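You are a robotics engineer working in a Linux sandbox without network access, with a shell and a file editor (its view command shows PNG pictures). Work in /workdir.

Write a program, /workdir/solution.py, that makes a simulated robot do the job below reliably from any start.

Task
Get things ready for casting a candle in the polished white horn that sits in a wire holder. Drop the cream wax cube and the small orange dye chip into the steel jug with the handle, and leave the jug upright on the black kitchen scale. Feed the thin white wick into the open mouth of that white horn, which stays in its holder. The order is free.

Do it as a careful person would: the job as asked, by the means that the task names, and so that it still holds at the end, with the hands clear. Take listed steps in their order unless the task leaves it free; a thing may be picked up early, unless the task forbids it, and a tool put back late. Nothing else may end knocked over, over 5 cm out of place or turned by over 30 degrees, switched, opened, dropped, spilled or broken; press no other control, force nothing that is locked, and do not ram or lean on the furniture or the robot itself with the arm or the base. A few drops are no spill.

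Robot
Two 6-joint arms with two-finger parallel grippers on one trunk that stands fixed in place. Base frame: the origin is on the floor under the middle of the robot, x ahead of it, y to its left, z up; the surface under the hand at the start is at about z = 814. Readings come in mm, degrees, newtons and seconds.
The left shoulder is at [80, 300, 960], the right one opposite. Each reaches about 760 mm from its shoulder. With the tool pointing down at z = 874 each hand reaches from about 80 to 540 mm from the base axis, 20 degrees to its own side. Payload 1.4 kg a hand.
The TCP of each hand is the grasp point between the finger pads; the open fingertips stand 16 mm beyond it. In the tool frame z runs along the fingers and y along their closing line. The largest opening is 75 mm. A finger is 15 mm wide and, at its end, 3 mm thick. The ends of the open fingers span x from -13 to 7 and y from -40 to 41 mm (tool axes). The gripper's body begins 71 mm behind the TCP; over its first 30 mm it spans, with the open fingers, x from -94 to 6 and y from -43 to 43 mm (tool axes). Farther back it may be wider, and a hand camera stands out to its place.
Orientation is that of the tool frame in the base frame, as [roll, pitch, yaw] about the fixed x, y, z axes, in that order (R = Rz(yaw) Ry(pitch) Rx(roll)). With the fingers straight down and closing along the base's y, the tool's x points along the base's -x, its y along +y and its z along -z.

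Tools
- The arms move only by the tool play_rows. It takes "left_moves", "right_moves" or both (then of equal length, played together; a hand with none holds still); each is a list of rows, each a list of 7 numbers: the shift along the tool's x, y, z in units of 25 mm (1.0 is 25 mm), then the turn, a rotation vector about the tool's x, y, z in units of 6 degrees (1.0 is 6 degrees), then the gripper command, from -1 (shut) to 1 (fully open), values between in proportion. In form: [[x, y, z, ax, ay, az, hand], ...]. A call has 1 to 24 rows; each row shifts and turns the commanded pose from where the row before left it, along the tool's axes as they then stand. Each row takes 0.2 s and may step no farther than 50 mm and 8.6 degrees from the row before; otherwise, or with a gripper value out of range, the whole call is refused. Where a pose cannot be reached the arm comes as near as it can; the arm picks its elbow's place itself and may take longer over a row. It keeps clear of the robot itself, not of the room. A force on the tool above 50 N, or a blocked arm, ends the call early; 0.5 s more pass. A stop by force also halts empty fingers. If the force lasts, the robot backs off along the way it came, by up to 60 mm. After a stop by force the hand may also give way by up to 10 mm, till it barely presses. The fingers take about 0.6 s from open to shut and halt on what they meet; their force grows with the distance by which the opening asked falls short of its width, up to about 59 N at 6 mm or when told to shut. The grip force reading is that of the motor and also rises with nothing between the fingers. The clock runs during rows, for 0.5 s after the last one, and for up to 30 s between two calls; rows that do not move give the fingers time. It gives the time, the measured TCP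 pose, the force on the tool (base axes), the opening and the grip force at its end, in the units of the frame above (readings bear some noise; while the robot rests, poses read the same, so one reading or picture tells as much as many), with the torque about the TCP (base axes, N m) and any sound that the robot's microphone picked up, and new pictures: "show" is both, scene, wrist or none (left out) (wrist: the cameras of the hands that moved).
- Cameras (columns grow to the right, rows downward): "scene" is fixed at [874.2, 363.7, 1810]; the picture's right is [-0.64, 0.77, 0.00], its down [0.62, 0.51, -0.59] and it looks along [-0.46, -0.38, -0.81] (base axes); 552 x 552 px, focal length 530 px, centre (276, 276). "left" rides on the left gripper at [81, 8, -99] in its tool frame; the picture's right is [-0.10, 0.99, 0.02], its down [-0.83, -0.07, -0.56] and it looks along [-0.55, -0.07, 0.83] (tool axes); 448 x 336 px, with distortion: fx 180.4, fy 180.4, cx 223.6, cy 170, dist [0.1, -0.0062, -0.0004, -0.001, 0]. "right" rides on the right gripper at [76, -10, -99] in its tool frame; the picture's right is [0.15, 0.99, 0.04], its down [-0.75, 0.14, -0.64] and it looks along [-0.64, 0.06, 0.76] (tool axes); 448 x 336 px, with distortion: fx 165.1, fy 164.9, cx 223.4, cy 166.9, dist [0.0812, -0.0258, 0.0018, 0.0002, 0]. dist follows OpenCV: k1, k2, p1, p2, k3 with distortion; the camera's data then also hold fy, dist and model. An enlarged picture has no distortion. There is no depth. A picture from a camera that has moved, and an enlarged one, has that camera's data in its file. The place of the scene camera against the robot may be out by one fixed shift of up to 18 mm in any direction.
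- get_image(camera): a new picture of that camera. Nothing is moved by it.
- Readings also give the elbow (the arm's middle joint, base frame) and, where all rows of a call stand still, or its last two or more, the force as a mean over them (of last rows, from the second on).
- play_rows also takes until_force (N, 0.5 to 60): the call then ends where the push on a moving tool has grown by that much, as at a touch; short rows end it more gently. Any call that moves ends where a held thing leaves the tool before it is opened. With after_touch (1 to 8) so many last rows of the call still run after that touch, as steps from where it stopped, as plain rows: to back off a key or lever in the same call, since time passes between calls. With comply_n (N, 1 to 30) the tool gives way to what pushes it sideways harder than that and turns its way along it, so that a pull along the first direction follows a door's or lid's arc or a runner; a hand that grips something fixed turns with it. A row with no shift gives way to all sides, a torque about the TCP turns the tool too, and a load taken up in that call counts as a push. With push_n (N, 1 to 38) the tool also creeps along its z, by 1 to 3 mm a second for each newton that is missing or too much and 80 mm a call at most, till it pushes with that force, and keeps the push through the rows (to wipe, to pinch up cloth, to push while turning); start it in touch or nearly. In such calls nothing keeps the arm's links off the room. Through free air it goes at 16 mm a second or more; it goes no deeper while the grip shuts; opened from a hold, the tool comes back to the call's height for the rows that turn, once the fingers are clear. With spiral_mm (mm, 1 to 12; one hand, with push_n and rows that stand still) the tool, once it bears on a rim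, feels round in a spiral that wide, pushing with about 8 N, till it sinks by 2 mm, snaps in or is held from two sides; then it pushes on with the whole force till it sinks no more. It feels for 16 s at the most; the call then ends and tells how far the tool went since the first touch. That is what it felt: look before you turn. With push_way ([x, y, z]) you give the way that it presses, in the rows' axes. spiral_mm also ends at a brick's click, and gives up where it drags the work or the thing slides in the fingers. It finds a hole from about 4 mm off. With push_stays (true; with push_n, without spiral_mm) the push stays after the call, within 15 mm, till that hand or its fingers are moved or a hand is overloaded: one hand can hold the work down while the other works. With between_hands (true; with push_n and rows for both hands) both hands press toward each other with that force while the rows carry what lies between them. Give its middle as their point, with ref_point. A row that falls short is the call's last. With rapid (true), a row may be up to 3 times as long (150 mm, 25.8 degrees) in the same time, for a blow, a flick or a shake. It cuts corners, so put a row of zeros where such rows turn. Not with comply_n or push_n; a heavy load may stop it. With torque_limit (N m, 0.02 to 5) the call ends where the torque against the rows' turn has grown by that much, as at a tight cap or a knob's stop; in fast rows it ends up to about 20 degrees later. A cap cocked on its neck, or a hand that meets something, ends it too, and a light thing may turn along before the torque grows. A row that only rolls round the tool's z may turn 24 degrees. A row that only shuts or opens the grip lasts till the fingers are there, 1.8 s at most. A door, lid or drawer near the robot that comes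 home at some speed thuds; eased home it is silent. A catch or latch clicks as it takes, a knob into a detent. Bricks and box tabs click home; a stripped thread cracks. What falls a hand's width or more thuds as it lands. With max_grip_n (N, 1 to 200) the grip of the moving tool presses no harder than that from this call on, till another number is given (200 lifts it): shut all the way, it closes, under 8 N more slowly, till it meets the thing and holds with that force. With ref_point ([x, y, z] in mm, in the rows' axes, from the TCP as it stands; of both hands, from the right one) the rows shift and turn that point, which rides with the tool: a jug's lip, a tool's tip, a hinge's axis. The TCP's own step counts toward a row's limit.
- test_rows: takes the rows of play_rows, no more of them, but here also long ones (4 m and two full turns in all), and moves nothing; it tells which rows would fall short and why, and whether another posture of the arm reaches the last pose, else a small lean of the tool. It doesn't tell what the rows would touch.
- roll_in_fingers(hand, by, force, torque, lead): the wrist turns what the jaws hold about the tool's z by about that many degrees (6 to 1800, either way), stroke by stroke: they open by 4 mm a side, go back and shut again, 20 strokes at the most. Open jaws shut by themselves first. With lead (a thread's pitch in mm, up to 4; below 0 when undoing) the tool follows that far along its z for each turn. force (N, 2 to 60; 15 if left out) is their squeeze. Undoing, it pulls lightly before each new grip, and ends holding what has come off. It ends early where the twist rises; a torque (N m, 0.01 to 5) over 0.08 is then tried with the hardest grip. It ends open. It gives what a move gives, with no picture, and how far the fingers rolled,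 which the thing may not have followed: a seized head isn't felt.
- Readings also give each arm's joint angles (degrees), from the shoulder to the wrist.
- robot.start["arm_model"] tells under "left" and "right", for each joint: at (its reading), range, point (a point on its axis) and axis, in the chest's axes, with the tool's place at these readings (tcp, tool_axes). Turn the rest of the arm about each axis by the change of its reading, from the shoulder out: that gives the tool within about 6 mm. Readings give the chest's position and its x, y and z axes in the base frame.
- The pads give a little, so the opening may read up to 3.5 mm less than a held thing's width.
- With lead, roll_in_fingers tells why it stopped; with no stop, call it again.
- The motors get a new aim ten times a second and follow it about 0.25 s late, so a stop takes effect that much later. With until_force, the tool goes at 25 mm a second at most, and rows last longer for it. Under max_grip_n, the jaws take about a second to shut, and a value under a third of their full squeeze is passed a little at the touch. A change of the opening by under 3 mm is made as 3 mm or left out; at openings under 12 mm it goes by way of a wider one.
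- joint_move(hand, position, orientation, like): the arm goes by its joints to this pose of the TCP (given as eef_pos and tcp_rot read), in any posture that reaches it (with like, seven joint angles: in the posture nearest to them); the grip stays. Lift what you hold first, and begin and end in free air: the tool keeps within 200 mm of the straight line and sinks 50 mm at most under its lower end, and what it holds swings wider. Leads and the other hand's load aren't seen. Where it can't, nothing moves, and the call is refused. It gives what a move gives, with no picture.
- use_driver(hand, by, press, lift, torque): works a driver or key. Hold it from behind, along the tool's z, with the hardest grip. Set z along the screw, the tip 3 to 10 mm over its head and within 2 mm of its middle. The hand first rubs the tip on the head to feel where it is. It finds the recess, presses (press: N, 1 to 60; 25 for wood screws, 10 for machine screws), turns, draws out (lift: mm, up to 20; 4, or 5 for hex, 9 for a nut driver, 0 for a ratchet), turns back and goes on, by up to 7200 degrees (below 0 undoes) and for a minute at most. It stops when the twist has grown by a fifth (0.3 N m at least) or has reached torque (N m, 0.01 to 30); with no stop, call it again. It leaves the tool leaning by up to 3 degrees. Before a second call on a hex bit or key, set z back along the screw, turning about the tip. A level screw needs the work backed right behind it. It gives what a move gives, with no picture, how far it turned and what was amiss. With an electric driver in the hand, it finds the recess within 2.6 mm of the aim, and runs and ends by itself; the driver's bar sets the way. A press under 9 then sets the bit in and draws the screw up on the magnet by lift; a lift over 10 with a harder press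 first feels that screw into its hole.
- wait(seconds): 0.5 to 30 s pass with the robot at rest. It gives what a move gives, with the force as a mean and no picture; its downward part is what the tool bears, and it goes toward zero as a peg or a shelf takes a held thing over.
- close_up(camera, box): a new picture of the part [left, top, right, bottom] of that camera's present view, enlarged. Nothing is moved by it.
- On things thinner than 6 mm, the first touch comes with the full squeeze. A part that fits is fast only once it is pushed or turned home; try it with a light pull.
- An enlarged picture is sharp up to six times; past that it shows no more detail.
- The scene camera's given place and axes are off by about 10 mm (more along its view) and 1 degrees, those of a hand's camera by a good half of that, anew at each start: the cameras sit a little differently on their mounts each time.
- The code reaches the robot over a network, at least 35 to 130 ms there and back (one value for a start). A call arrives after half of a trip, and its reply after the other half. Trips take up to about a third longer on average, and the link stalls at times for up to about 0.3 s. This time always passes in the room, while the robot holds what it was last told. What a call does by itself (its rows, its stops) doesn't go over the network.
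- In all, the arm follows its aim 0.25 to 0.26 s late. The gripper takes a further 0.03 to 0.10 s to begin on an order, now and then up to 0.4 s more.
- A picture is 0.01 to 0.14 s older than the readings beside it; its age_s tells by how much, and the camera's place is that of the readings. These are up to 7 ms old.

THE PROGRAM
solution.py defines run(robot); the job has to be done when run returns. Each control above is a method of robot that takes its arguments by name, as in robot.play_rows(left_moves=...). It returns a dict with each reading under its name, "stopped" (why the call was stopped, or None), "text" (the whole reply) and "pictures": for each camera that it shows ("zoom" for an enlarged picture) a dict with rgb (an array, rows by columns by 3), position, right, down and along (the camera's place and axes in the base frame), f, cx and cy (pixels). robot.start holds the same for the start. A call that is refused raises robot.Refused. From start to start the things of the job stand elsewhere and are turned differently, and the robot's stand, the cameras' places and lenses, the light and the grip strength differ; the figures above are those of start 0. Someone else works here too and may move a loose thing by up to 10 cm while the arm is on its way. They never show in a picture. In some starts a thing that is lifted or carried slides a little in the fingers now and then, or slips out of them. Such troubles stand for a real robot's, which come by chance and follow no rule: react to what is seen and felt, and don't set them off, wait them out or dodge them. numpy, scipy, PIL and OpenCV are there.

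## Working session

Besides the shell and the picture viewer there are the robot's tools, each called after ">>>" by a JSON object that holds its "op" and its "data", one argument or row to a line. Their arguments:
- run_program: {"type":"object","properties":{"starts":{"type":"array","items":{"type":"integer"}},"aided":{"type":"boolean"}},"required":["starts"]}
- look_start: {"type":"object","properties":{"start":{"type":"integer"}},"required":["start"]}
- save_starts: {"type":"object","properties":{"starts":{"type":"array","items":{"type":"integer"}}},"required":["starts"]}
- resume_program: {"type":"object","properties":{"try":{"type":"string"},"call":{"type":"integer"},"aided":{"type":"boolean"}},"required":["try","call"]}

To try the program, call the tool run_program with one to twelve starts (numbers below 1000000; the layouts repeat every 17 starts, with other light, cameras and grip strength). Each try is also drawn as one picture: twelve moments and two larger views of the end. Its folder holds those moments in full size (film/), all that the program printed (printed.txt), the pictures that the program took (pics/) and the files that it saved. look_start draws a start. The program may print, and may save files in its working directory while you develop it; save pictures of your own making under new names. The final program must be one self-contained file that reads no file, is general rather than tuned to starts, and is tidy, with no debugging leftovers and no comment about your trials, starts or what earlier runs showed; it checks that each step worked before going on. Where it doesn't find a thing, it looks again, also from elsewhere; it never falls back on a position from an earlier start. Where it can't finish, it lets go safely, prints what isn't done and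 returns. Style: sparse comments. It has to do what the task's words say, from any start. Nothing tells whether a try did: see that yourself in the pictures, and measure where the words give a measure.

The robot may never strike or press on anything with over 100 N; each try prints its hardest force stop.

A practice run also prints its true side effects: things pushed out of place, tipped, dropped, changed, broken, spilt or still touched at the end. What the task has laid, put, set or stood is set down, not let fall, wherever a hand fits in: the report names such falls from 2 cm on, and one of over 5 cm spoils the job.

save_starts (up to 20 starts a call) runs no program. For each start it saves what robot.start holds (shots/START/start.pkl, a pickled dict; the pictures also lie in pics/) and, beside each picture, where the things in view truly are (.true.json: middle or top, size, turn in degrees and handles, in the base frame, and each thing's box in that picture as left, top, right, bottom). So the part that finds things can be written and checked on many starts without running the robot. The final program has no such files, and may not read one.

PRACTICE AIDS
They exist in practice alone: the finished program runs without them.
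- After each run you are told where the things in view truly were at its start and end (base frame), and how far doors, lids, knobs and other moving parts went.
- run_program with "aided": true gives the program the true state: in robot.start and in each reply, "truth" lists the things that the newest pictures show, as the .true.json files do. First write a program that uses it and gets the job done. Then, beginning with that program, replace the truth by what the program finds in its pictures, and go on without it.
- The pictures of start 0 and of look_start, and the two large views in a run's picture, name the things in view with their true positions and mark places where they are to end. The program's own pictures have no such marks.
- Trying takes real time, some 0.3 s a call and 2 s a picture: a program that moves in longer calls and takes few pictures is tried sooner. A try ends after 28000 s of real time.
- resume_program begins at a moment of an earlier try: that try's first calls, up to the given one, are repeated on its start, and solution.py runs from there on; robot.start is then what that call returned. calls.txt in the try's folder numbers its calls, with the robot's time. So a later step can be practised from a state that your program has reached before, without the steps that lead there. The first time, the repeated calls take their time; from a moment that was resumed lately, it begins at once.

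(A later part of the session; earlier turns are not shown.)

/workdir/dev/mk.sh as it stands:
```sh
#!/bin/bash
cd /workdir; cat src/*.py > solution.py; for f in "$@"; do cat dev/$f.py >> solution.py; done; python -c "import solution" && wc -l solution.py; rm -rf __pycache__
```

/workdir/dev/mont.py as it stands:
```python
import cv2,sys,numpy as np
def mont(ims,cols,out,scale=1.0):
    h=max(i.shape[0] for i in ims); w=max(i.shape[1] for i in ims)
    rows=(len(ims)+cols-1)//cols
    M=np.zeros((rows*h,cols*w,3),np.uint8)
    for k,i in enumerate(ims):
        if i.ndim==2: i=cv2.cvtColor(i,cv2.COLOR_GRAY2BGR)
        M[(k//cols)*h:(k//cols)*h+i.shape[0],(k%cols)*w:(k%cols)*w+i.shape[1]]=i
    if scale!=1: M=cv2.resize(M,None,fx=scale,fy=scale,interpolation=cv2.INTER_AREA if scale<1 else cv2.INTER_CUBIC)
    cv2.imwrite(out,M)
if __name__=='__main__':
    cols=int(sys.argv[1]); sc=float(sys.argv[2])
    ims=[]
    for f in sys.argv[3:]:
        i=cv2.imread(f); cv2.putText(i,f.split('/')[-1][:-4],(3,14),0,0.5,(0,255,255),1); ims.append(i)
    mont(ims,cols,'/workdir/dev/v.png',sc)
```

>>> {"op": "run_program", "data": {
  "starts": [74996,85996,96996,107996,219007,330001,441012,552006],
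  "aided": false
}}

```text
start 74996: the program ran to its end; ended at 183 s after 147 calls; force stops 0; side effects: none; picture: runs/025_start74996/film.png
truly, at the start (base frame, mm): wax cube middle [529.0, -270.0, 798.0], turned -150.0 degrees; big wax jug middle [653.0, -99.0, 847.0], turned 60.0 degrees; dye chip middle [534.0, -218.0, 791.0], turned 137.0 degrees; kitchen scale pan top [452.0, -434.0, 803.0], turned -112.0 degrees; tabbed wick middle [607.0, -405.0, 836.0], turned -130.0 degrees; polished horn middle [793.0, -470.0, 920.0], turned -22.0 degrees; kitchen scale middle [437.0, -428.0, 795.0], turned -112.0 degrees; kitchen scale tare button middle [344.0, -445.0, 804.0], slid to -0.0 (shut 0.0, open 2.0); slotted wick bar middle [581.0, -472.0, 789.0], turned -127.0 degrees; oil bottle cap middle [682.0, -315.0, 919.0], turned -168.0 degrees; linseed oil bottle middle [682.0, -315.0, 855.0], turned -168.0 degrees; slotted wick bar middle [507.0, -561.0, 789.0], turned -132.0 degrees; lighter safety slide middle [585.0, -528.0, 807.0], slid to -0.0 (shut 0.0, open 6.0); long lighter middle [559.0, -559.0, 796.0], turned -130.0 degrees; lighter button middle [568.0, -548.0, 809.0], slid to -0.0 (shut 0.0, open 6.0); candle snuffer middle [626.0, -582.0, 803.0], turned -137.0 degrees
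truly, at the end (base frame, mm): wax cube middle [467.0, -432.0, 819.0], turned -138.0 degrees; big wax jug middle [475.0, -424.0, 864.0], turned 11.0 degrees; kitchen scale pan top [452.0, -434.0, 803.0], turned -112.0 degrees; tabbed wick middle [709.0, -435.0, 964.0], turned -110.0 degrees; polished horn middle [793.0, -470.0, 920.0], turned -22.0 degrees; kitchen scale tare button middle [344.0, -445.0, 804.0], slid to -0.0 (shut 0.0, open 2.0); kitchen scale middle [437.0, -428.0, 795.0], turned -112.0 degrees; oil bottle cap middle [682.0, -315.0, 919.0], turned -168.0 degrees; slotted wick bar middle [581.0, -472.0, 789.0], turned -127.0 degrees; slotted wick bar middle [507.0, -561.0, 789.0], turned -132.0 degrees; lighter button middle [568.0, -548.0, 809.0], slid to -0.0 (shut 0.0, open 6.0); lighter safety slide middle [585.0, -528.0, 807.0], slid to -0.0 (shut 0.0, open 6.0); linseed oil bottle middle [682.0, -315.0, 855.0], turned -168.0 degrees; long lighter middle [559.0, -559.0, 796.0], turned -130.0 degrees; cow horn middle [125.0, -646.0, 804.0], turned -143.0 degrees
truly, parts that move: kitchen scale tare button slides from 0 (shut) to 2 (open) mm: -0 at the start, -0 to -0 on the way, -0 at the end; lighter safety slide slides from 0 (shut) to 6 (open) mm: -0 at the start, -0 to -0 on the way, -0 at the end; lighter button slides from 0 (shut) to 6 (open) mm: -0 at the start, -0 to -0 on the way, -0 at the end
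Done.

start 85996: the program ran to its end; ended at 223 s after 177 calls; force stops 0; side effects: none; picture: runs/025_start85996/film.png
truly, at the start (base frame, mm): wax cube middle [508.0, 1.0, 816.0], turned -99.0 degrees; big wax jug middle [412.0, 298.0, 866.0], turned -147.0 degrees; dye chip middle [353.0, 79.0, 808.0], turned 170.0 degrees; kitchen scale pan top [445.0, -186.0, 820.0], turned -80.0 degrees; tabbed wick middle [578.0, -64.0, 854.0], turned -95.0 degrees; polished horn middle [740.0, 13.0, 941.0], turned 22.0 degrees; kitchen scale tare button middle [357.0, -254.0, 821.0], slid to -0.0 (shut 0.0, open 2.0); kitchen scale middle [428.0, -189.0, 812.0], turned -80.0 degrees; linseed oil bottle middle [533.0, -443.0, 873.0], turned -68.0 degrees; oil bottle cap middle [533.0, -443.0, 939.0], turned -68.0 degrees; slotted wick bar middle [592.0, -272.0, 806.0], turned -82.0 degrees; slotted wick bar middle [565.0, -137.0, 806.0], turned 109.0 degrees; cow horn middle [350.0, -581.0, 821.0], turned -102.0 degrees; lighter button middle [621.0, -203.0, 826.0], slid to -0.0 (shut 0.0, open 6.0); dye tray middle [532.0, 221.0, 807.0], turned -57.0 degrees; lighter safety slide middle [620.0, -177.0, 825.0], slid to -0.0 (shut 0.0, open 6.0)
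truly, at the end (base frame, mm): wax cube middle [434.0, -172.0, 839.0], turned -116.0 degrees; big wax jug middle [426.0, -183.0, 883.0], turned -177.0 degrees; dye chip middle [479.0, -197.0, 830.0], turned 152.0 degrees; kitchen scale pan top [445.0, -186.0, 820.0], turned -80.0 degrees; tabbed wick middle [652.0, -17.0, 986.0], turned -110.0 degrees; polished horn middle [740.0, 13.0, 941.0], turned 22.0 degrees; oil bottle cap middle [533.0, -443.0, 939.0], turned -68.0 degrees; kitchen scale tare button middle [357.0, -254.0, 821.0], slid to -0.0 (shut 0.0, open 2.0); linseed oil bottle middle [533.0, -443.0, 873.0], turned -68.0 degrees; cow horn middle [350.0, -581.0, 821.0], turned -102.0 degrees; funnel middle [397.0, 546.0, 863.0], turned -6.0 degrees; kitchen scale middle [428.0, -189.0, 812.0], turned -80.0 degrees; dye tray middle [532.0, 221.0, 807.0], turned -57.0 degrees; slotted wick bar middle [592.0, -272.0, 806.0], turned -82.0 degrees; stirring stick middle [503.0, 576.0, 806.0], turned -84.0 degrees; lighter button middle [621.0, -203.0, 826.0], slid to -0.0 (shut 0.0, open 6.0)
truly, parts that move: kitchen scale tare button slides from 0 (shut) to 2 (open) mm: -0 at the start, -0 to -0 on the way, -0 at the end; lighter button slides from 0 (shut) to 6 (open) mm: -0 at the start, -0 to -0 on the way, -0 at the end; lighter safety slide slides from 0 (shut) to 6 (open) mm: -0 at the start, -0 to -0 on the way, -0 at the end
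Done.

start 96996: the program ran to its end; ended at 253 s after 216 calls; force stops 0; side effects: none; picture: runs/025_start96996/film.png
truly, at the start (base frame, mm): wax cube middle [471.0, 41.0, 819.0], turned 21.0 degrees; big wax jug middle [372.0, 222.0, 869.0], turned 124.0 degrees; dye chip middle [420.0, 132.0, 811.0], turned 52.0 degrees; kitchen scale pan top [445.0, -138.0, 823.0], turned -86.0 degrees; tabbed wick middle [558.0, -23.0, 858.0], turned -81.0 degrees; polished horn middle [704.0, 78.0, 944.0], turned -8.0 degrees; dye tray middle [479.0, 305.0, 810.0], turned -99.0 degrees; kitchen scale tare button middle [350.0, -197.0, 824.0], slid to -0.0 (shut 0.0, open 2.0); kitchen scale middle [428.0, -139.0, 815.0], turned -86.0 degrees; slotted wick bar middle [555.0, -268.0, 809.0], turned -98.0 degrees; wax tray middle [688.0, 275.0, 815.0], turned -75.0 degrees; cow horn middle [346.0, -562.0, 824.0], turned -99.0 degrees; lighter button middle [605.0, -173.0, 829.0], slid to -0.0 (shut 0.0, open 6.0); lighter safety slide middle [603.0, -146.0, 828.0], slid to -0.0 (shut 0.0, open 6.0); slotted wick bar middle [560.0, -107.0, 809.0], turned -83.0 degrees; long lighter middle [606.0, -187.0, 816.0], turned -86.0 degrees
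truly, at the end (base frame, mm): big wax jug middle [459.0, -116.0, 886.0], turned 60.0 degrees; dye chip middle [465.0, -103.0, 833.0], turned -37.0 degrees; kitchen scale pan top [445.0, -138.0, 823.0], turned -86.0 degrees; tabbed wick middle [611.0, 93.0, 990.0], turned -71.0 degrees; polished horn middle [704.0, 78.0, 944.0], turned -8.0 degrees; kitchen scale tare button middle [350.0, -197.0, 824.0], slid to -0.0 (shut 0.0, open 2.0); dye tray middle [479.0, 305.0, 810.0], turned -99.0 degrees; cow horn middle [346.0, -562.0, 824.0], turned -99.0 degrees; kitchen scale middle [428.0, -139.0, 815.0], turned -86.0 degrees; slotted wick bar middle [555.0, -268.0, 809.0], turned -98.0 degrees; stirring stick middle [521.0, 572.0, 809.0], turned -72.0 degrees; lighter button middle [605.0, -173.0, 829.0], slid to -0.0 (shut 0.0, open 6.0); lighter safety slide middle [603.0, -146.0, 828.0], slid to -0.0 (shut 0.0, open 6.0); long lighter middle [606.0, -187.0, 816.0], turned -86.0 degrees; slotted wick bar middle [560.0, -107.0, 809.0], turned -83.0 degrees; wax tray middle [688.0, 275.0, 815.0], turned -75.0 degrees
truly, parts that move: kitchen scale tare button slides from 0 (shut) to 2 (open) mm: -0 at the start, -0 to -0 on the way, -0 at the end; lighter button slides from 0 (shut) to 6 (open) mm: -0 at the start, -0 to -0 on the way, -0 at the end; lighter safety slide slides from 0 (shut) to 6 (open) mm: -0 at the start, -0 to -0 on the way, -0 at the end
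Looking again: a pose is out of reach
Done.

start 107996: the program ran to its end; ended at 240 s after 186 calls; force stops 0; side effects: none; picture: runs/025_start107996/film.png
truly, at the start (base frame, mm): wax cube middle [396.0, 38.0, 820.0], turned 107.0 degrees; big wax jug middle [524.0, 146.0, 870.0], turned 99.0 degrees; dye chip middle [586.0, -41.0, 812.0], turned -60.0 degrees; kitchen scale pan top [514.0, -200.0, 825.0], turned -90.0 degrees; tabbed wick middle [619.0, -94.0, 859.0], turned -82.0 degrees; polished horn middle [796.0, -5.0, 945.0], turned -9.0 degrees; kitchen scale tare button middle [415.0, -253.0, 826.0], slid to -0.0 (shut 0.0, open 2.0); funnel middle [471.0, -430.0, 867.0], turned -109.0 degrees; kitchen scale middle [496.0, -200.0, 816.0], turned -90.0 degrees; slotted wick bar middle [611.0, -323.0, 810.0], turned 78.0 degrees; cow horn middle [354.0, -589.0, 825.0], turned -108.0 degrees; dye tray middle [638.0, 231.0, 811.0], turned -73.0 degrees; slotted wick bar middle [631.0, -170.0, 810.0], turned -91.0 degrees; lighter button middle [680.0, -254.0, 830.0], slid to -0.0 (shut 0.0, open 6.0); lighter safety slide middle [686.0, -228.0, 829.0], slid to -0.0 (shut 0.0, open 6.0); long lighter middle [677.0, -268.0, 817.0], turned -103.0 degrees
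truly, at the end (base frame, mm): wax cube middle [517.0, -213.0, 842.0], turned 118.0 degrees; big wax jug middle [525.0, -178.0, 887.0], turned 48.0 degrees; kitchen scale pan top [514.0, -200.0, 825.0], turned -90.0 degrees; tabbed wick middle [704.0, 10.0, 991.0], turned -58.0 degrees; polished horn middle [796.0, -4.0, 945.0], turned -9.0 degrees; funnel middle [471.0, -430.0, 867.0], turned -109.0 degrees; kitchen scale tare button middle [415.0, -253.0, 826.0], slid to -0.0 (shut 0.0, open 2.0); cow horn middle [354.0, -589.0, 825.0], turned -108.0 degrees; kitchen scale middle [496.0, -200.0, 816.0], turned -90.0 degrees; slotted wick bar middle [611.0, -323.0, 810.0], turned 78.0 degrees; dye tray middle [638.0, 231.0, 811.0], turned -73.0 degrees; lighter button middle [680.0, -254.0, 830.0], slid to -0.0 (shut 0.0, open 6.0); slotted wick bar middle [631.0, -170.0, 810.0], turned -91.0 degrees; lighter safety slide middle [686.0, -228.0, 829.0], slid to -0.0 (shut 0.0, open 6.0)
truly, parts that move: kitchen scale tare button slides from 0 (shut) to 2 (open) mm: -0 at the start, -0 to -0 on the way, -0 at the end; lighter button slides from 0 (shut) to 6 (open) mm: -0 at the start, -0 to -0 on the way, -0 at the end; lighter safety slide slides from 0 (shut) to 6 (open) mm: -0 at the start, -0 to -0 on the way, -0 at the end
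Done.

start 219007: the program ran to its end; ended at 221 s after 172 calls; force stops 0; side effects: none; picture: runs/025_start219007/film.png
truly, at the start (base frame, mm): wax cube middle [354.0, 30.0, 815.0], turned -164.0 degrees; big wax jug middle [367.0, 205.0, 866.0], turned 152.0 degrees; dye chip middle [424.0, 55.0, 808.0], turned 65.0 degrees; kitchen scale pan top [473.0, -161.0, 820.0], turned -83.0 degrees; tabbed wick middle [568.0, -11.0, 855.0], turned -83.0 degrees; polished horn middle [743.0, 89.0, 941.0], turned 17.0 degrees; kitchen scale tare button middle [381.0, -225.0, 821.0], slid to -0.0 (shut 0.0, open 2.0); funnel middle [443.0, 424.0, 863.0], turned 74.0 degrees; dye tray middle [505.0, 268.0, 807.0], turned -134.0 degrees; kitchen scale middle [456.0, -163.0, 812.0], turned -83.0 degrees; cow horn middle [396.0, -552.0, 821.0], turned -98.0 degrees; slotted wick bar middle [602.0, -229.0, 805.0], turned -101.0 degrees; slotted wick bar middle [600.0, -89.0, 805.0], turned -81.0 degrees; lighter button middle [651.0, -132.0, 826.0], slid to -0.0 (shut 0.0, open 6.0); stirring stick middle [495.0, 594.0, 805.0], turned -68.0 degrees; lighter safety slide middle [650.0, -105.0, 824.0], slid to -0.0 (shut 0.0, open 6.0)
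truly, at the end (base frame, mm): wax cube middle [493.0, -165.0, 837.0], turned -170.0 degrees; big wax jug middle [452.0, -153.0, 883.0], turned 160.0 degrees; kitchen scale pan top [473.0, -161.0, 820.0], turned -83.0 degrees; tabbed wick middle [652.0, 64.0, 987.0], turned -76.0 degrees; polished horn middle [743.0, 89.0, 941.0], turned 17.0 degrees; funnel middle [443.0, 424.0, 863.0], turned 74.0 degrees; kitchen scale tare button middle [381.0, -225.0, 821.0], slid to -0.0 (shut 0.0, open 2.0); cow horn middle [396.0, -552.0, 821.0], turned -98.0 degrees; dye tray middle [505.0, 268.0, 807.0], turned -134.0 degrees; kitchen scale middle [456.0, -163.0, 812.0], turned -83.0 degrees; slotted wick bar middle [602.0, -229.0, 805.0], turned -101.0 degrees; stirring stick middle [495.0, 594.0, 805.0], turned -68.0 degrees
truly, parts that move: kitchen scale tare button slides from 0 (shut) to 2 (open) mm: -0 at the start, -0 to -0 on the way, -0 at the end; lighter button slides from 0 (shut) to 6 (open) mm: -0 at the start, -0 to -0 on the way, -0 at the end; lighter safety slide slides from 0 (shut) to 6 (open) mm: -0 at the start, -0 to -0 on the way, -0 at the end
Done.

start 330001: the program ran to its end; ended at 186 s after 147 calls; force stops 0; side effects: none; picture: runs/025_start330001/film.png
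truly, at the start (base frame, mm): wax cube middle [445.0, 102.0, 804.0], turned 70.0 degrees; big wax jug middle [385.0, 268.0, 853.0], turned 119.0 degrees; dye chip middle [484.0, 11.0, 797.0], turned 163.0 degrees; kitchen scale pan top [457.0, -126.0, 809.0], turned -102.0 degrees; tabbed wick middle [586.0, 29.0, 842.0], turned -86.0 degrees; polished horn middle [750.0, 127.0, 925.0], turned 0.0 degrees; dye tray middle [525.0, 281.0, 796.0], turned -67.0 degrees; kitchen scale tare button middle [353.0, -156.0, 809.0], slid to -0.0 (shut 0.0, open 2.0); cow horn middle [387.0, -498.0, 809.0], turned -100.0 degrees; funnel middle [536.0, -414.0, 850.0], turned -130.0 degrees; linseed oil bottle middle [455.0, 484.0, 860.0], turned -73.0 degrees; oil bottle cap middle [455.0, 484.0, 924.0], turned -73.0 degrees; kitchen scale middle [441.0, -122.0, 800.0], turned -102.0 degrees; wax tray middle [673.0, 341.0, 800.0], turned -94.0 degrees; slotted wick bar middle [612.0, -210.0, 794.0], turned -85.0 degrees; lighter button middle [639.0, -121.0, 814.0], slid to -0.0 (shut 0.0, open 6.0)
truly, at the end (base frame, mm): wax cube middle [475.0, -134.0, 825.0], turned 101.0 degrees; big wax jug middle [450.0, -110.0, 869.0], turned 118.0 degrees; dye chip middle [445.0, -134.0, 843.0], turned 71.0 degrees; kitchen scale pan top [457.0, -126.0, 809.0], turned -102.0 degrees; polished horn middle [750.0, 127.0, 925.0], turned 0.0 degrees; oil bottle cap middle [455.0, 484.0, 924.0], turned -73.0 degrees; linseed oil bottle middle [455.0, 484.0, 860.0], turned -73.0 degrees; cow horn middle [387.0, -498.0, 809.0], turned -100.0 degrees; funnel middle [536.0, -414.0, 850.0], turned -130.0 degrees; kitchen scale tare button middle [353.0, -156.0, 810.0], slid to -0.0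 (shut 0.0, open 2.0); dye tray middle [525.0, 281.0, 796.0], turned -67.0 degrees; kitchen scale middle [441.0, -122.0, 800.0], turned -102.0 degrees; slotted wick bar middle [612.0, -210.0, 794.0], turned -85.0 degrees; wax tray middle [673.0, 341.0, 800.0], turned -94.0 degrees
truly, parts that move: kitchen scale tare button slides from 0 (shut) to 2 (open) mm: -0 at the start, -0 to -0 on the way, -0 at the end; lighter button slides from 0 (shut) to 6 (open) mm: -0 at the start, -0 to -0 on the way, -0 at the end; lighter safety slide slides from 0 (shut) to 6 (open) mm: -0 at the start, -0 to -0 on the way, -0 at the end
Done.

start 441012: the program ran to its end; ended at 323 s after 276 calls; force stops 0; side effects: none; picture: runs/025_start441012/film.png
truly, at the start (base frame, mm): wax cube middle [341.0, 73.0, 805.0], turned -149.0 degrees; big wax jug middle [435.0, 187.0, 855.0], turned 131.0 degrees; dye chip middle [417.0, -47.0, 798.0], turned -7.0 degrees; kitchen scale pan top [433.0, -200.0, 810.0], turned -110.0 degrees; tabbed wick middle [545.0, -83.0, 844.0], turned -91.0 degrees; polished horn middle [736.0, -64.0, 930.0], turned 8.0 degrees; kitchen scale tare button middle [323.0, -215.0, 811.0], slid to -0.0 (shut 0.0, open 2.0); kitchen scale middle [417.0, -194.0, 802.0], turned -110.0 degrees; slotted wick bar middle [533.0, -301.0, 795.0], turned -98.0 degrees; lighter button middle [578.0, -256.0, 816.0], slid to -0.0 (shut 0.0, open 6.0); dye tray middle [570.0, 229.0, 797.0], turned -98.0 degrees; slotted wick bar middle [546.0, -184.0, 795.0], turned -93.0 degrees; lighter safety slide middle [581.0, -230.0, 814.0], slid to -0.0 (shut 0.0, open 6.0); long lighter middle [576.0, -271.0, 802.0], turned -96.0 degrees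; candle snuffer middle [631.0, -267.0, 810.0], turned -93.0 degrees; cow horn middle [255.0, -589.0, 811.0], turned -110.0 degrees
truly, at the end (base frame, mm): big wax jug middle [450.0, -180.0, 872.0], turned 49.0 degrees; kitchen scale pan top [433.0, -200.0, 810.0], turned -110.0 degrees; tabbed wick middle [644.0, -75.0, 975.0], turned -93.0 degrees; polished horn middle [736.0, -64.0, 930.0], turned 9.0 degrees; kitchen scale tare button middle [323.0, -215.0, 811.0], slid to -0.0 (shut 0.0, open 2.0); kitchen scale middle [417.0, -194.0, 802.0], turned -110.0 degrees; cow horn middle [255.0, -589.0, 811.0], turned -110.0 degrees; slotted wick bar middle [533.0, -301.0, 795.0], turned -98.0 degrees; lighter button middle [578.0, -256.0, 816.0], slid to -0.0 (shut 0.0, open 6.0); lighter safety slide middle [581.0, -230.0, 814.0], slid to -0.0 (shut 0.0, open 6.0); dye tray middle [570.0, 229.0, 797.0], turned -98.0 degrees; long lighter middle [576.0, -271.0, 802.0], turned -96.0 degrees; slotted wick bar middle [546.0, -184.0, 795.0], turned -93.0 degrees; candle snuffer middle [631.0, -267.0, 810.0], turned -93.0 degrees; stirring stick middle [575.0, 565.0, 795.0], turned -119.0 degrees; cow horn middle [601.0, -576.0, 810.0], turned -114.0 degrees
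truly, parts that move: kitchen scale tare button slides from 0 (shut) to 2 (open) mm: -0 at the start, -0 to -0 on the way, -0 at the end; lighter button slides from 0 (shut) to 6 (open) mm: -0 at the start, -0 to -0 on the way, -0 at the end; lighter safety slide slides from 0 (shut) to 6 (open) mm: -0 at the start, -0 to -0 on the way, -0 at the end
Looking again: the jug has slid in the fingers
Looking again: a pose is out of reach
Done.

start 552006: the program ran to its end; ended at 235 s after 185 calls; force stops 0; side effects: none; picture: runs/025_start552006/film.png
truly, at the start (base frame, mm): wax cube middle [324.0, -81.0, 812.0], turned -51.0 degrees; big wax jug middle [392.0, 227.0, 861.0], turned -90.0 degrees; dye chip middle [431.0, -62.0, 804.0], turned -126.0 degrees; kitchen scale pan top [417.0, -214.0, 817.0], turned -82.0 degrees; tabbed wick middle [556.0, -86.0, 850.0], turned -78.0 degrees; polished horn middle [707.0, -45.0, 935.0], turned -13.0 degrees; kitchen scale tare button middle [328.0, -278.0, 818.0], slid to -0.0 (shut 0.0, open 2.0); kitchen scale middle [400.0, -216.0, 808.0], turned -82.0 degrees; slotted wick bar middle [543.0, -301.0, 802.0], turned -97.0 degrees; dye tray middle [546.0, 149.0, 803.0], turned -114.0 degrees; lighter button middle [592.0, -240.0, 822.0], slid to -0.0 (shut 0.0, open 6.0); slotted wick bar middle [560.0, -179.0, 802.0], turned -99.0 degrees; lighter safety slide middle [596.0, -215.0, 821.0], slid to -0.0 (shut 0.0, open 6.0); long lighter middle [589.0, -255.0, 809.0], turned -100.0 degrees; linseed oil bottle middle [613.0, 100.0, 869.0], turned 39.0 degrees; oil bottle cap middle [613.0, 100.0, 934.0], turned 39.0 degrees
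truly, at the end (base frame, mm): wax cube middle [426.0, -228.0, 833.0], turned -76.0 degrees; big wax jug middle [404.0, -222.0, 878.0], turned -155.0 degrees; dye chip middle [420.0, -190.0, 826.0], turned -171.0 degrees; kitchen scale pan top [417.0, -214.0, 817.0], turned -82.0 degrees; tabbed wick middle [618.0, -29.0, 980.0], turned -73.0 degrees; polished horn middle [707.0, -45.0, 935.0], turned -13.0 degrees; kitchen scale tare button middle [328.0, -278.0, 818.0], slid to -0.0 (shut 0.0, open 2.0); kitchen scale middle [400.0, -216.0, 808.0], turned -82.0 degrees; cow horn middle [276.0, -593.0, 817.0], turned -108.0 degrees; slotted wick bar middle [543.0, -301.0, 802.0], turned -97.0 degrees; lighter button middle [592.0, -240.0, 822.0], slid to -0.0 (shut 0.0, open 6.0); oil bottle cap middle [613.0, 100.0, 934.0], turned 39.0 degrees; lighter safety slide middle [596.0, -215.0, 821.0], slid to -0.0 (shut 0.0, open 6.0); slotted wick bar middle [560.0, -179.0, 802.0], turned -99.0 degrees; long lighter middle [589.0, -255.0, 809.0], turned -100.0 degrees; dye tray middle [546.0, 149.0, 803.0], turned -114.0 degrees
truly, parts that move: kitchen scale tare button slides from 0 (shut) to 2 (open) mm: -0 at the start, -0 to -0 on the way, -0 at the end; lighter button slides from 0 (shut) to 6 (open) mm: -0 at the start, -0 to -0 on the way, -0 at the end; lighter safety slide slides from 0 (shut) to 6 (open) mm: -0 at the start, -0 to -0 on the way, -0 at the end
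Done.
```

```bash
cd /workdir && cp solution.py /tmp/solution_024.py && cp -r src /tmp/src_bak_024 && dev/mk.sh tail
```

```text
2059 solution.py
```

>>> {"op": "run_program", "data": {
  "starts": [9114,96996,441012],
  "aided": true
}}

```text
start 9114: the program ran to its end; ended at 177 s after 147 calls; force stops 0; side effects: none; picture: runs/026_start9114/film.png
truly, at the start (base frame, mm): wax cube middle [480.0, 32.0, 806.0], turned 11.0 degrees; big wax jug middle [406.0, 165.0, 855.0], turned -52.0 degrees; dye chip middle [380.0, 43.0, 798.0], turned -122.0 degrees; kitchen scale pan top [435.0, -207.0, 810.0], turned -108.0 degrees; tabbed wick middle [541.0, -120.0, 844.0], turned -104.0 degrees; polished horn middle [710.0, -55.0, 929.0], turned -18.0 degrees; kitchen scale tare button middle [327.0, -226.0, 811.0], slid to -0.0 (shut 0.0, open 2.0); kitchen scale middle [419.0, -202.0, 802.0], turned -108.0 degrees; linseed oil bottle middle [416.0, -438.0, 863.0], turned -5.0 degrees; oil bottle cap middle [416.0, -438.0, 927.0], turned -5.0 degrees; funnel middle [446.0, 420.0, 852.0], turned -159.0 degrees; slotted wick bar middle [535.0, -369.0, 796.0], turned -78.0 degrees; slotted wick bar middle [554.0, -193.0, 796.0], turned -94.0 degrees; dye tray middle [566.0, 218.0, 797.0], turned -144.0 degrees; lighter button middle [601.0, -236.0, 816.0], slid to -0.0 (shut 0.0, open 6.0); lighter safety slide middle [604.0, -210.0, 815.0], slid to -0.0 (shut 0.0, open 6.0)
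truly, at the end (base frame, mm): wax cube middle [428.0, -213.0, 827.0], turned -79.0 degrees; big wax jug middle [424.0, -229.0, 872.0], turned -109.0 degrees; dye chip middle [429.0, -215.0, 844.0], turned 161.0 degrees; kitchen scale pan top [435.0, -207.0, 810.0], turned -108.0 degrees; tabbed wick middle [623.0, -32.0, 974.0], turned -79.0 degrees; polished horn middle [710.0, -55.0, 929.0], turned -18.0 degrees; oil bottle cap middle [416.0, -438.0, 927.0], turned -5.0 degrees; linseed oil bottle middle [416.0, -438.0, 863.0], turned -5.0 degrees; funnel middle [446.0, 420.0, 852.0], turned -159.0 degrees; kitchen scale tare button middle [327.0, -226.0, 811.0], slid to -0.0 (shut 0.0, open 2.0); kitchen scale middle [419.0, -202.0, 802.0], turned -108.0 degrees; slotted wick bar middle [535.0, -369.0, 796.0], turned -78.0 degrees; cow horn middle [263.0, -590.0, 811.0], turned -110.0 degrees; lighter button middle [601.0, -236.0, 816.0], slid to -0.0 (shut 0.0, open 6.0); slotted wick bar middle [554.0, -193.0, 796.0], turned -94.0 degrees; dye tray middle [566.0, 218.0, 797.0], turned -144.0 degrees
truly, parts that move: kitchen scale tare button slides from 0 (shut) to 2 (open) mm: -0 at the start, -0 to -0 on the way, -0 at the end; lighter button slides from 0 (shut) to 6 (open) mm: -0 at the start, -0 to -0 on the way, -0 at the end; lighter safety slide slides from 0 (shut) to 6 (open) mm: -0 at the start, -0 to -0 on the way, -0 at the end
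Done.

start 96996: the program ran to its end; ended at 197 s after 157 calls; force stops 0; side effects: none; picture: runs/026_start96996/film.png
truly, at the start (base frame, mm): wax cube middle [471.0, 41.0, 819.0], turned 21.0 degrees; big wax jug middle [372.0, 222.0, 869.0], turned 124.0 degrees; dye chip middle [420.0, 132.0, 811.0], turned 52.0 degrees; kitchen scale pan top [445.0, -138.0, 823.0], turned -86.0 degrees; tabbed wick middle [558.0, -23.0, 858.0], turned -81.0 degrees; polished horn middle [704.0, 78.0, 944.0], turned -8.0 degrees; dye tray middle [479.0, 305.0, 810.0], turned -99.0 degrees; kitchen scale tare button middle [350.0, -197.0, 824.0], slid to -0.0 (shut 0.0, open 2.0); kitchen scale middle [428.0, -139.0, 815.0], turned -86.0 degrees; slotted wick bar middle [555.0, -268.0, 809.0], turned -98.0 degrees; wax tray middle [688.0, 275.0, 815.0], turned -75.0 degrees; cow horn middle [346.0, -562.0, 824.0], turned -99.0 degrees; lighter button middle [605.0, -173.0, 829.0], slid to -0.0 (shut 0.0, open 6.0); lighter safety slide middle [603.0, -146.0, 828.0], slid to -0.0 (shut 0.0, open 6.0); slotted wick bar middle [560.0, -107.0, 809.0], turned -83.0 degrees; long lighter middle [606.0, -187.0, 816.0], turned -86.0 degrees
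truly, at the end (base frame, mm): wax cube middle [467.0, -147.0, 840.0], turned -26.0 degrees; big wax jug middle [438.0, -115.0, 886.0], turned 111.0 degrees; kitchen scale pan top [445.0, -138.0, 823.0], turned -86.0 degrees; tabbed wick middle [613.0, 93.0, 990.0], turned -70.0 degrees; polished horn middle [704.0, 78.0, 944.0], turned -8.0 degrees; kitchen scale tare button middle [350.0, -197.0, 824.0], slid to -0.0 (shut 0.0, open 2.0); cow horn middle [346.0, -562.0, 824.0], turned -99.0 degrees; dye tray middle [479.0, 305.0, 810.0], turned -99.0 degrees; kitchen scale middle [428.0, -139.0, 815.0], turned -86.0 degrees; slotted wick bar middle [555.0, -268.0, 809.0], turned -98.0 degrees; stirring stick middle [521.0, 572.0, 809.0], turned -72.0 degrees; lighter button middle [605.0, -173.0, 829.0], slid to -0.0 (shut 0.0, open 6.0); lighter safety slide middle [603.0, -146.0, 828.0], slid to -0.0 (shut 0.0, open 6.0); long lighter middle [606.0, -187.0, 816.0], turned -86.0 degrees; slotted wick bar middle [560.0, -107.0, 809.0], turned -83.0 degrees; wax tray middle [688.0, 275.0, 815.0], turned -75.0 degrees
truly, parts that move: kitchen scale tare button slides from 0 (shut) to 2 (open) mm: -0 at the start, -0 to -0 on the way, -0 at the end; lighter button slides from 0 (shut) to 6 (open) mm: -0 at the start, -0 to -0 on the way, -0 at the end; lighter safety slide slides from 0 (shut) to 6 (open) mm: -0 at the start, -0 to -0 on the way, -0 at the end
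Done.

start 441012: the program ran to its end; ended at 294 s after 265 calls; force stops 0; side effects: none; picture: runs/026_start441012/film.png
truly, at the start (base frame, mm): wax cube middle [341.0, 73.0, 805.0], turned -149.0 degrees; big wax jug middle [435.0, 187.0, 855.0], turned 131.0 degrees; dye chip middle [417.0, -47.0, 798.0], turned -7.0 degrees; kitchen scale pan top [433.0, -200.0, 810.0], turned -110.0 degrees; tabbed wick middle [545.0, -83.0, 844.0], turned -91.0 degrees; polished horn middle [736.0, -64.0, 930.0], turned 8.0 degrees; kitchen scale tare button middle [323.0, -215.0, 811.0], slid to -0.0 (shut 0.0, open 2.0); kitchen scale middle [417.0, -194.0, 802.0], turned -110.0 degrees; slotted wick bar middle [533.0, -301.0, 795.0], turned -98.0 degrees; lighter button middle [578.0, -256.0, 816.0], slid to -0.0 (shut 0.0, open 6.0); dye tray middle [570.0, 229.0, 797.0], turned -98.0 degrees; slotted wick bar middle [546.0, -184.0, 795.0], turned -93.0 degrees; lighter safety slide middle [581.0, -230.0, 814.0], slid to -0.0 (shut 0.0, open 6.0); long lighter middle [576.0, -271.0, 802.0], turned -96.0 degrees; candle snuffer middle [631.0, -267.0, 810.0], turned -93.0 degrees; cow horn middle [255.0, -589.0, 811.0], turned -110.0 degrees
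truly, at the end (base frame, mm): wax cube middle [412.0, -210.0, 827.0], turned -141.0 degrees; big wax jug middle [438.0, -177.0, 872.0], turned 77.0 degrees; kitchen scale pan top [433.0, -200.0, 810.0], turned -110.0 degrees; tabbed wick middle [646.0, -81.0, 975.0], turned -95.0 degrees; polished horn middle [736.0, -64.0, 930.0], turned 8.0 degrees; kitchen scale tare button middle [323.0, -215.0, 811.0], slid to -0.0 (shut 0.0, open 2.0); kitchen scale middle [417.0, -194.0, 802.0], turned -110.0 degrees; cow horn middle [255.0, -589.0, 811.0], turned -110.0 degrees; slotted wick bar middle [533.0, -301.0, 795.0], turned -98.0 degrees; lighter button middle [578.0, -256.0, 816.0], slid to -0.0 (shut 0.0, open 6.0); lighter safety slide middle [581.0, -230.0, 814.0], slid to -0.0 (shut 0.0, open 6.0); dye tray middle [570.0, 229.0, 797.0], turned -98.0 degrees; long lighter middle [576.0, -271.0, 802.0], turned -96.0 degrees; slotted wick bar middle [546.0, -184.0, 795.0], turned -93.0 degrees; candle snuffer middle [631.0, -267.0, 810.0], turned -93.0 degrees; stirring stick middle [575.0, 565.0, 795.0], turned -119.0 degrees
truly, parts that move: kitchen scale tare button slides from 0 (shut) to 2 (open) mm: -0 at the start, -0 to -0 on the way, -0 at the end; lighter button slides from 0 (shut) to 6 (open) mm: -0 at the start, -0 to -0 on the way, -0 at the end; lighter safety slide slides from 0 (shut) to 6 (open) mm: -0 at the start, -0 to -0 on the way, -0 at the end
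Looking again: stopped in row 7 (left hand): the held thing left the tool; the commanded pose is now the measured one
Looking again: stopped in row 13 (left hand): the held thing left the tool; the commanded pose is now the measured one
Done.
```

```bash
cd /workdir && cp /tmp/solution_024.py solution.py; sed -n '/== jug/,$p' runs/026_start96996/log.txt | cut -c1-170; echo; sed -n '/== jug/,$p' runs/026_start9114/log.txt | head -16 | cut -c1-170; for r in runs/025_start96996 runs/025_start441012; do awk '{printf "%s:%s%s ", $1, $2, substr($4,1,1)}' $r/calls.txt | tr ' ' '\n' | awk -F: '$1>=112 && $1<=215' | tr '\n' ' '; echo; echo; done; r=runs/024_start9114/pics; python dev/mont.py 3 0.75 $r/13[123]_zoom.png $r/13[567]_zoom.png $r/14[234]_zoom.png
```

```text
 103.3  == jug call 88 pic 54
 109.0    jaws 75 -> 75.1 0.2 call 90
 109.0   refit scale slr pic 57 [ 428.8 -139.8  823.6] fit 0.62 err [ 0.8 -0.8  0.6]
 109.0    carry left at [408.3 236.2 966.4] t36 off-32 o8 room32 cost0
 109.0    carry right at [345.4 211.9 966. ] t42 off13 o8 room32 cost0
 109.0   choose jug left at [408.3 236.2 924. ] t36 off-32 o30 room10 cost7
 112.3   travel left [408.3 236.1 994.4] lag [-0.  -0.1  0.4] open 42.2
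 112.3   refit jug slr pic 60 [384.  205.  931.3] fit 0.72 err [-0.6  1.7 -0.7] dyaw 0
 112.3    carry left at [406.2 237.4 966.4] t36 off-29 o8 room32 cost0
 112.3    carry right at [346.2 215.7 966. ] t42 off7 o8 room32 cost0
 112.3   choose jug left at [406.2 237.4 924.1] t36 off-29 o30 room10 cost7
 114.2   travel left [406.5 237.3 993.1] lag [ 0.3 -0.  -1.1] open 30.0
 116.8   settle [-0.2 -0.2  2.2] F [5.9, -1.0, 1.8] open 30.0
 116.8   refit jug slr pic 63 [383.8 205.3 930.7] fit 0.69 err [-0.8  2.  -1.3] dyaw -1
 119.0   settle [-0.2 -0.5  1.4] F [0.7, -0.3, 1.3] open 30.0
 120.2   jaws 0 -> 5.5 60.2 call 105
 120.2   carry left at [406.2 237.4 964.3] t36 off-29 o8 room32 cost0
 123.7   settle [-1.2 -2.7  1. ] F [-0.1, -0.3, -6.5] open 5.2
 126.8   settle [-0.  -2.1  0.7] F [-3.9, 2.9, -4.1] open 5.2
 130.0   settle [-1.  -3.5  1.3] F [-7.4, 7.1, -6.4] open 5.2
 131.2   settle [-0.2 -3.  -0.2] F [-9.8, 9.7, -8.1] open 5.2
 131.2   cands scale slr [ 429.6 -140.2  823.6] fit 0.42 err [ 1.6 -1.2  0.6] | [ 312.7 -134.6  823.6] fit 0.03 err [-115.3    4.4    0.6]
 131.2   refit scale slr pic 66 [ 431.6 -139.5  823.6] fit 0.44 err [ 3.6 -0.5  0.6]
 133.6   settle [ 1.  -2.6  0.2] F [3.4, -3.4, -3.4] open 5.2
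 139.4   jaws 30 -> 30.3 0.1 call 118
 148.4    jaws 75 -> 74.7 0.0 call 121
 148.4   refit jug slr pic 69 [ 447.  -135.   948.9] fit 0.72 err [ 0.9  1.  -0.1] dyaw -2
 148.4   refit scale slr pic 69 [ 428.9 -139.7  823.6] fit 0.57 err [ 0.9 -0.7  0.6]
 148.4  choose dye chip left at [420.3 132.  823.9] t8 off25 o38 room31 cost3
 148.4  == dye chip call 124 pic 69
 148.4   choose dye chip left at [420.3 132.  823.9] t8 off25 o38 room31 cost3
 152.4   travel left [421.2 131.6 917.1] lag [ 0.9 -0.5 -1.9] open 37.7
 152.4   refit dye chip slr pic 72 [420.1 131.9 810.9] fit 0.60 err [ 0.1 -0.1 -0.1] dyaw 3 size [12.6 12.4  8.6]
 152.4   choose dye chip right at [417.6 128.2 824.4] t30 off5 o37 room31 cost3
 157.7    jaws 75 -> 74.7 0.1 call 130
 157.7   travel left [ 356.8  351.6 1116.3] lag [-1.3  0.5 -1.6] open 74.7
 162.5   travel right [419.8 129.2 922.6] lag [2.3 1.  3.3] open 37.0
 165.7   settle [-0.3  0.2  0.5] F [1.9, 1.3, 1.7] open 37.0
 165.7   refit dye chip slr pic 75 [420.3 136.1 811.3] fit 0.50 err [0.3 4.1 0.3] dyaw -3 size [11.9 11.9  9.5]
 170.3   settle [ 0.1  0.3 -2. ] F [-4.5, -6.6, 3.0] open 37.0
 172.9   jaws 0 -> 13.3 17.4 call 141
 177.9   travel left [ 360.2  352.6 1159.4] lag [1.6 1.4 0.7] open 74.7
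 177.9   drop right at [ 449.7 -133.8  958.2] t22 off0 o23 room18 cost0
 182.2   travel right [ 449.6 -134.1 1017.2] lag [-0.1 -0.2 -1. ] open 13.3
 182.2   refit jug slr pic 78 [ 448.3 -135.6  948. ] fit 0.71 err [ 2.3  0.5 -1. ] dyaw -2
 182.2   drop right at [ 451.  -134.4  957.3] t22 off0 o23 room19 cost0
 183.9   travel right [ 452.2 -133.8  982.1] lag [ 1.2  0.6 -0.2] open 13.3
 185.7   settle [-0.9 -1.   0.3] F [3.1, 0.8, 1.7] open 13.3
 186.9   jaws 24 -> 24.4 0.2 call 150
 188.8   cands dye chip sl [531.7 -79.5 811. ] fit 0.01 err [ 99.7  59.5 -24. ] dyaw -21 size [12.8 13.1  8.8] | [ 539.2 -128.   811.7] fit 0.01 err [107.2  11.  -23.3] d
 188.8   refit dye chip 28 pic 80 [538.6 -81.5 811.4] fit 0.00 err [106.6  57.5 -23.6] dyaw -14 size [14.6 14.3  9.7]
 188.8   refit dye chip 28 pic 80 [ 548.  -130.4  811.5] fit 0.00 err [116.    8.6 -23.5] dyaw -30 size [13.2 13.4  9.8]
 188.8   refit dye chip 28 pic 80 [ 556.  -210.8  811.3] fit 0.00 err [124.  -71.8 -23.7] dyaw 41 size [13.8 13.8  9.4]
 188.8   refit dye chip 28 pic 80 [ 577.6 -133.8  811.3] fit 0.00 err [145.6   5.2 -23.7] dyaw 2 size [13.  14.   9.5]
 188.8  == back call 153 pic 80
 188.8  
 197.3    jaws 75 -> 75.1 0.0 call 157
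 197.3  cpu 28 pics 80

 123.8  == jug call 107 pic 66
 129.1    jaws 75 -> 74.5 0.0 call 109
 130.9   refit scale slr pic 69 [ 418.3 -201.6  810.3] fit 0.62 err [-0.7  0.4  0.3]
 130.9    carry left at [369.8 148.7 952.3] t48 off-8 o8 room45 cost1
 130.9    carry right at [431.4 163.4 952.7] t42 off22 o8 room65 cost1
 130.9   choose jug right at [431.4 163.4 908.5] t42 off22 o30 room8 cost16
 136.9   travel right [431.4 163.3 979.5] lag [ 0.1 -0.1  1. ] open 31.7
 136.9   refit jug slr pic 72 [393.8 179.6 918.6] fit 0.67 err [ 1.3 -2.8  1.6] dyaw 4
 136.9    carry left at [369.8 149.  952.3] t48 off-6 o8 room45 cost2
 136.9    carry right at [430.4 166.6 952.7] t42 off25 o8 room66 cost2
 136.9   choose jug right at [430.4 166.6 911.1] t42 off25 o30 room8 cost16
 139.2   travel right [430.6 165.7 982.5] lag [ 0.2 -0.9  1.4] open 31.7
 141.7   settle [ 0.8 -0.7 -2.9] F [-0.7, -1.8, -0.9] open 31.7
 141.7   refit jug slr pic 75 [393.5 179.6 919.5] fit 0.58 err [ 1.  -2.7  2.5] dyaw 4
 145.0   settle [-0.2  1.1  1.3] F [-1.3, -0.4, -2.1] open 31.7
 146.2   jaws 0 -> 6.2 60.2 call 126
112:133.6c 113:133.6c 114:134.9p 115:135.9p 116:136.8p 117:138.7p 118:140.7p 119:142.7p 120:147.3p 121:149.5p 122:153.0p 123:153.1g 124:153.2c 125:153.3c 126:153.3g 127:153.4c 128:153.5c 129:153.5c 130:156.1p 131:156.2g 132:156.2c 133:156.3c 134:156.3g 135:156.4c 136:156.5c 137:156.5c 138:159.2p 139:159.3g 140:159.4c 141:159.4c 142:159.5g 143:159.6c 144:159.6c 145:159.7c 146:163.3p 147:163.3g 148:163.4g 149:163.5c 150:167.1p 151:167.1g 152:167.2g 153:167.2c 154:167.3g 155:179.3p 156:184.1p 157:184.2c 158:184.3c 159:184.3c 160:185.8p 161:188.0p 162:188.9p 163:189.0c 164:189.1c 165:189.1c 166:190.7p 167:191.7p 168:192.7p 169:193.6p 170:196.2p 171:198.8p 172:202.7p 173:202.8c 174:202.8c 175:202.9c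 176:204.2p 177:206.0p 178:207.2p 179:209.2p 180:209.2c 181:209.3c 182:212.6p 183:215.8p 184:217.1p 185:217.2c 186:217.2c 187:217.3c 188:221.1p 189:221.1c 190:221.2c 191:221.3c 192:222.9p 193:224.5p 194:224.5c 195:224.6c 196:224.7c 197:226.8p 198:228.1p 199:229.4p 200:231.1p 201:234.3p 202:237.4p 203:237.5c 204:237.6c 205:237.7c 206:239.0p 207:240.8p 208:242.7p 209:243.9p 210:246.1p 211:249.1p 212:250.4p 213:250.5c 214:250.6c 215:250.6c 

112:132.5g 113:132.6c 114:132.7c 115:132.8g 116:132.9c 117:132.9c 118:133.0c 119:135.6p 120:135.7g 121:135.8c 122:135.8c 123:135.9g 124:136.0c 125:136.1c 126:136.2c 127:138.8p 128:138.8g 129:138.9c 130:138.9c 131:139.0g 132:139.1c 133:139.2c 134:139.2c 135:142.9p 136:143.0g 137:143.1g 138:143.1c 139:146.8p 140:146.8g 141:146.9g 142:147.0c 143:147.1g 144:162.6p 145:165.8p 146:165.8c 147:165.9c 148:166.0c 149:168.8p 150:170.9p 151:171.0c 152:171.1c 153:171.2c 154:172.9p 155:176.5p 156:178.5p 157:180.3p 158:185.1p 159:185.1c 160:185.2c 161:185.3c 162:186.5p 163:188.3p 164:189.3p 165:191.1p 166:193.4p 167:194.4p 168:195.6p 169:197.4p 170:197.4c 171:197.5c 172:201.0p 173:204.8p 174:206.6p 175:206.7c 176:206.8c 177:206.8c 178:209.9p 179:212.5p 180:212.5c 181:212.6c 182:212.7c 183:214.6p 184:216.2p 185:216.3c 186:216.3c 187:216.4c 188:218.5p 189:219.7p 190:220.9p 191:223.1p 192:224.1p 193:227.2p 194:230.4p 195:232.2p 196:232.2c 197:232.3c 198:233.6p 199:234.7p 200:236.5p 201:238.4p 202:239.6p 203:242.6p 204:245.6p 205:246.9p 206:248.7p 207:251.7p 208:251.7g 209:251.8c 210:251.9c 211:251.9g 212:252.0c 213:252.1c 214:252.2c 215:254.4p 
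```

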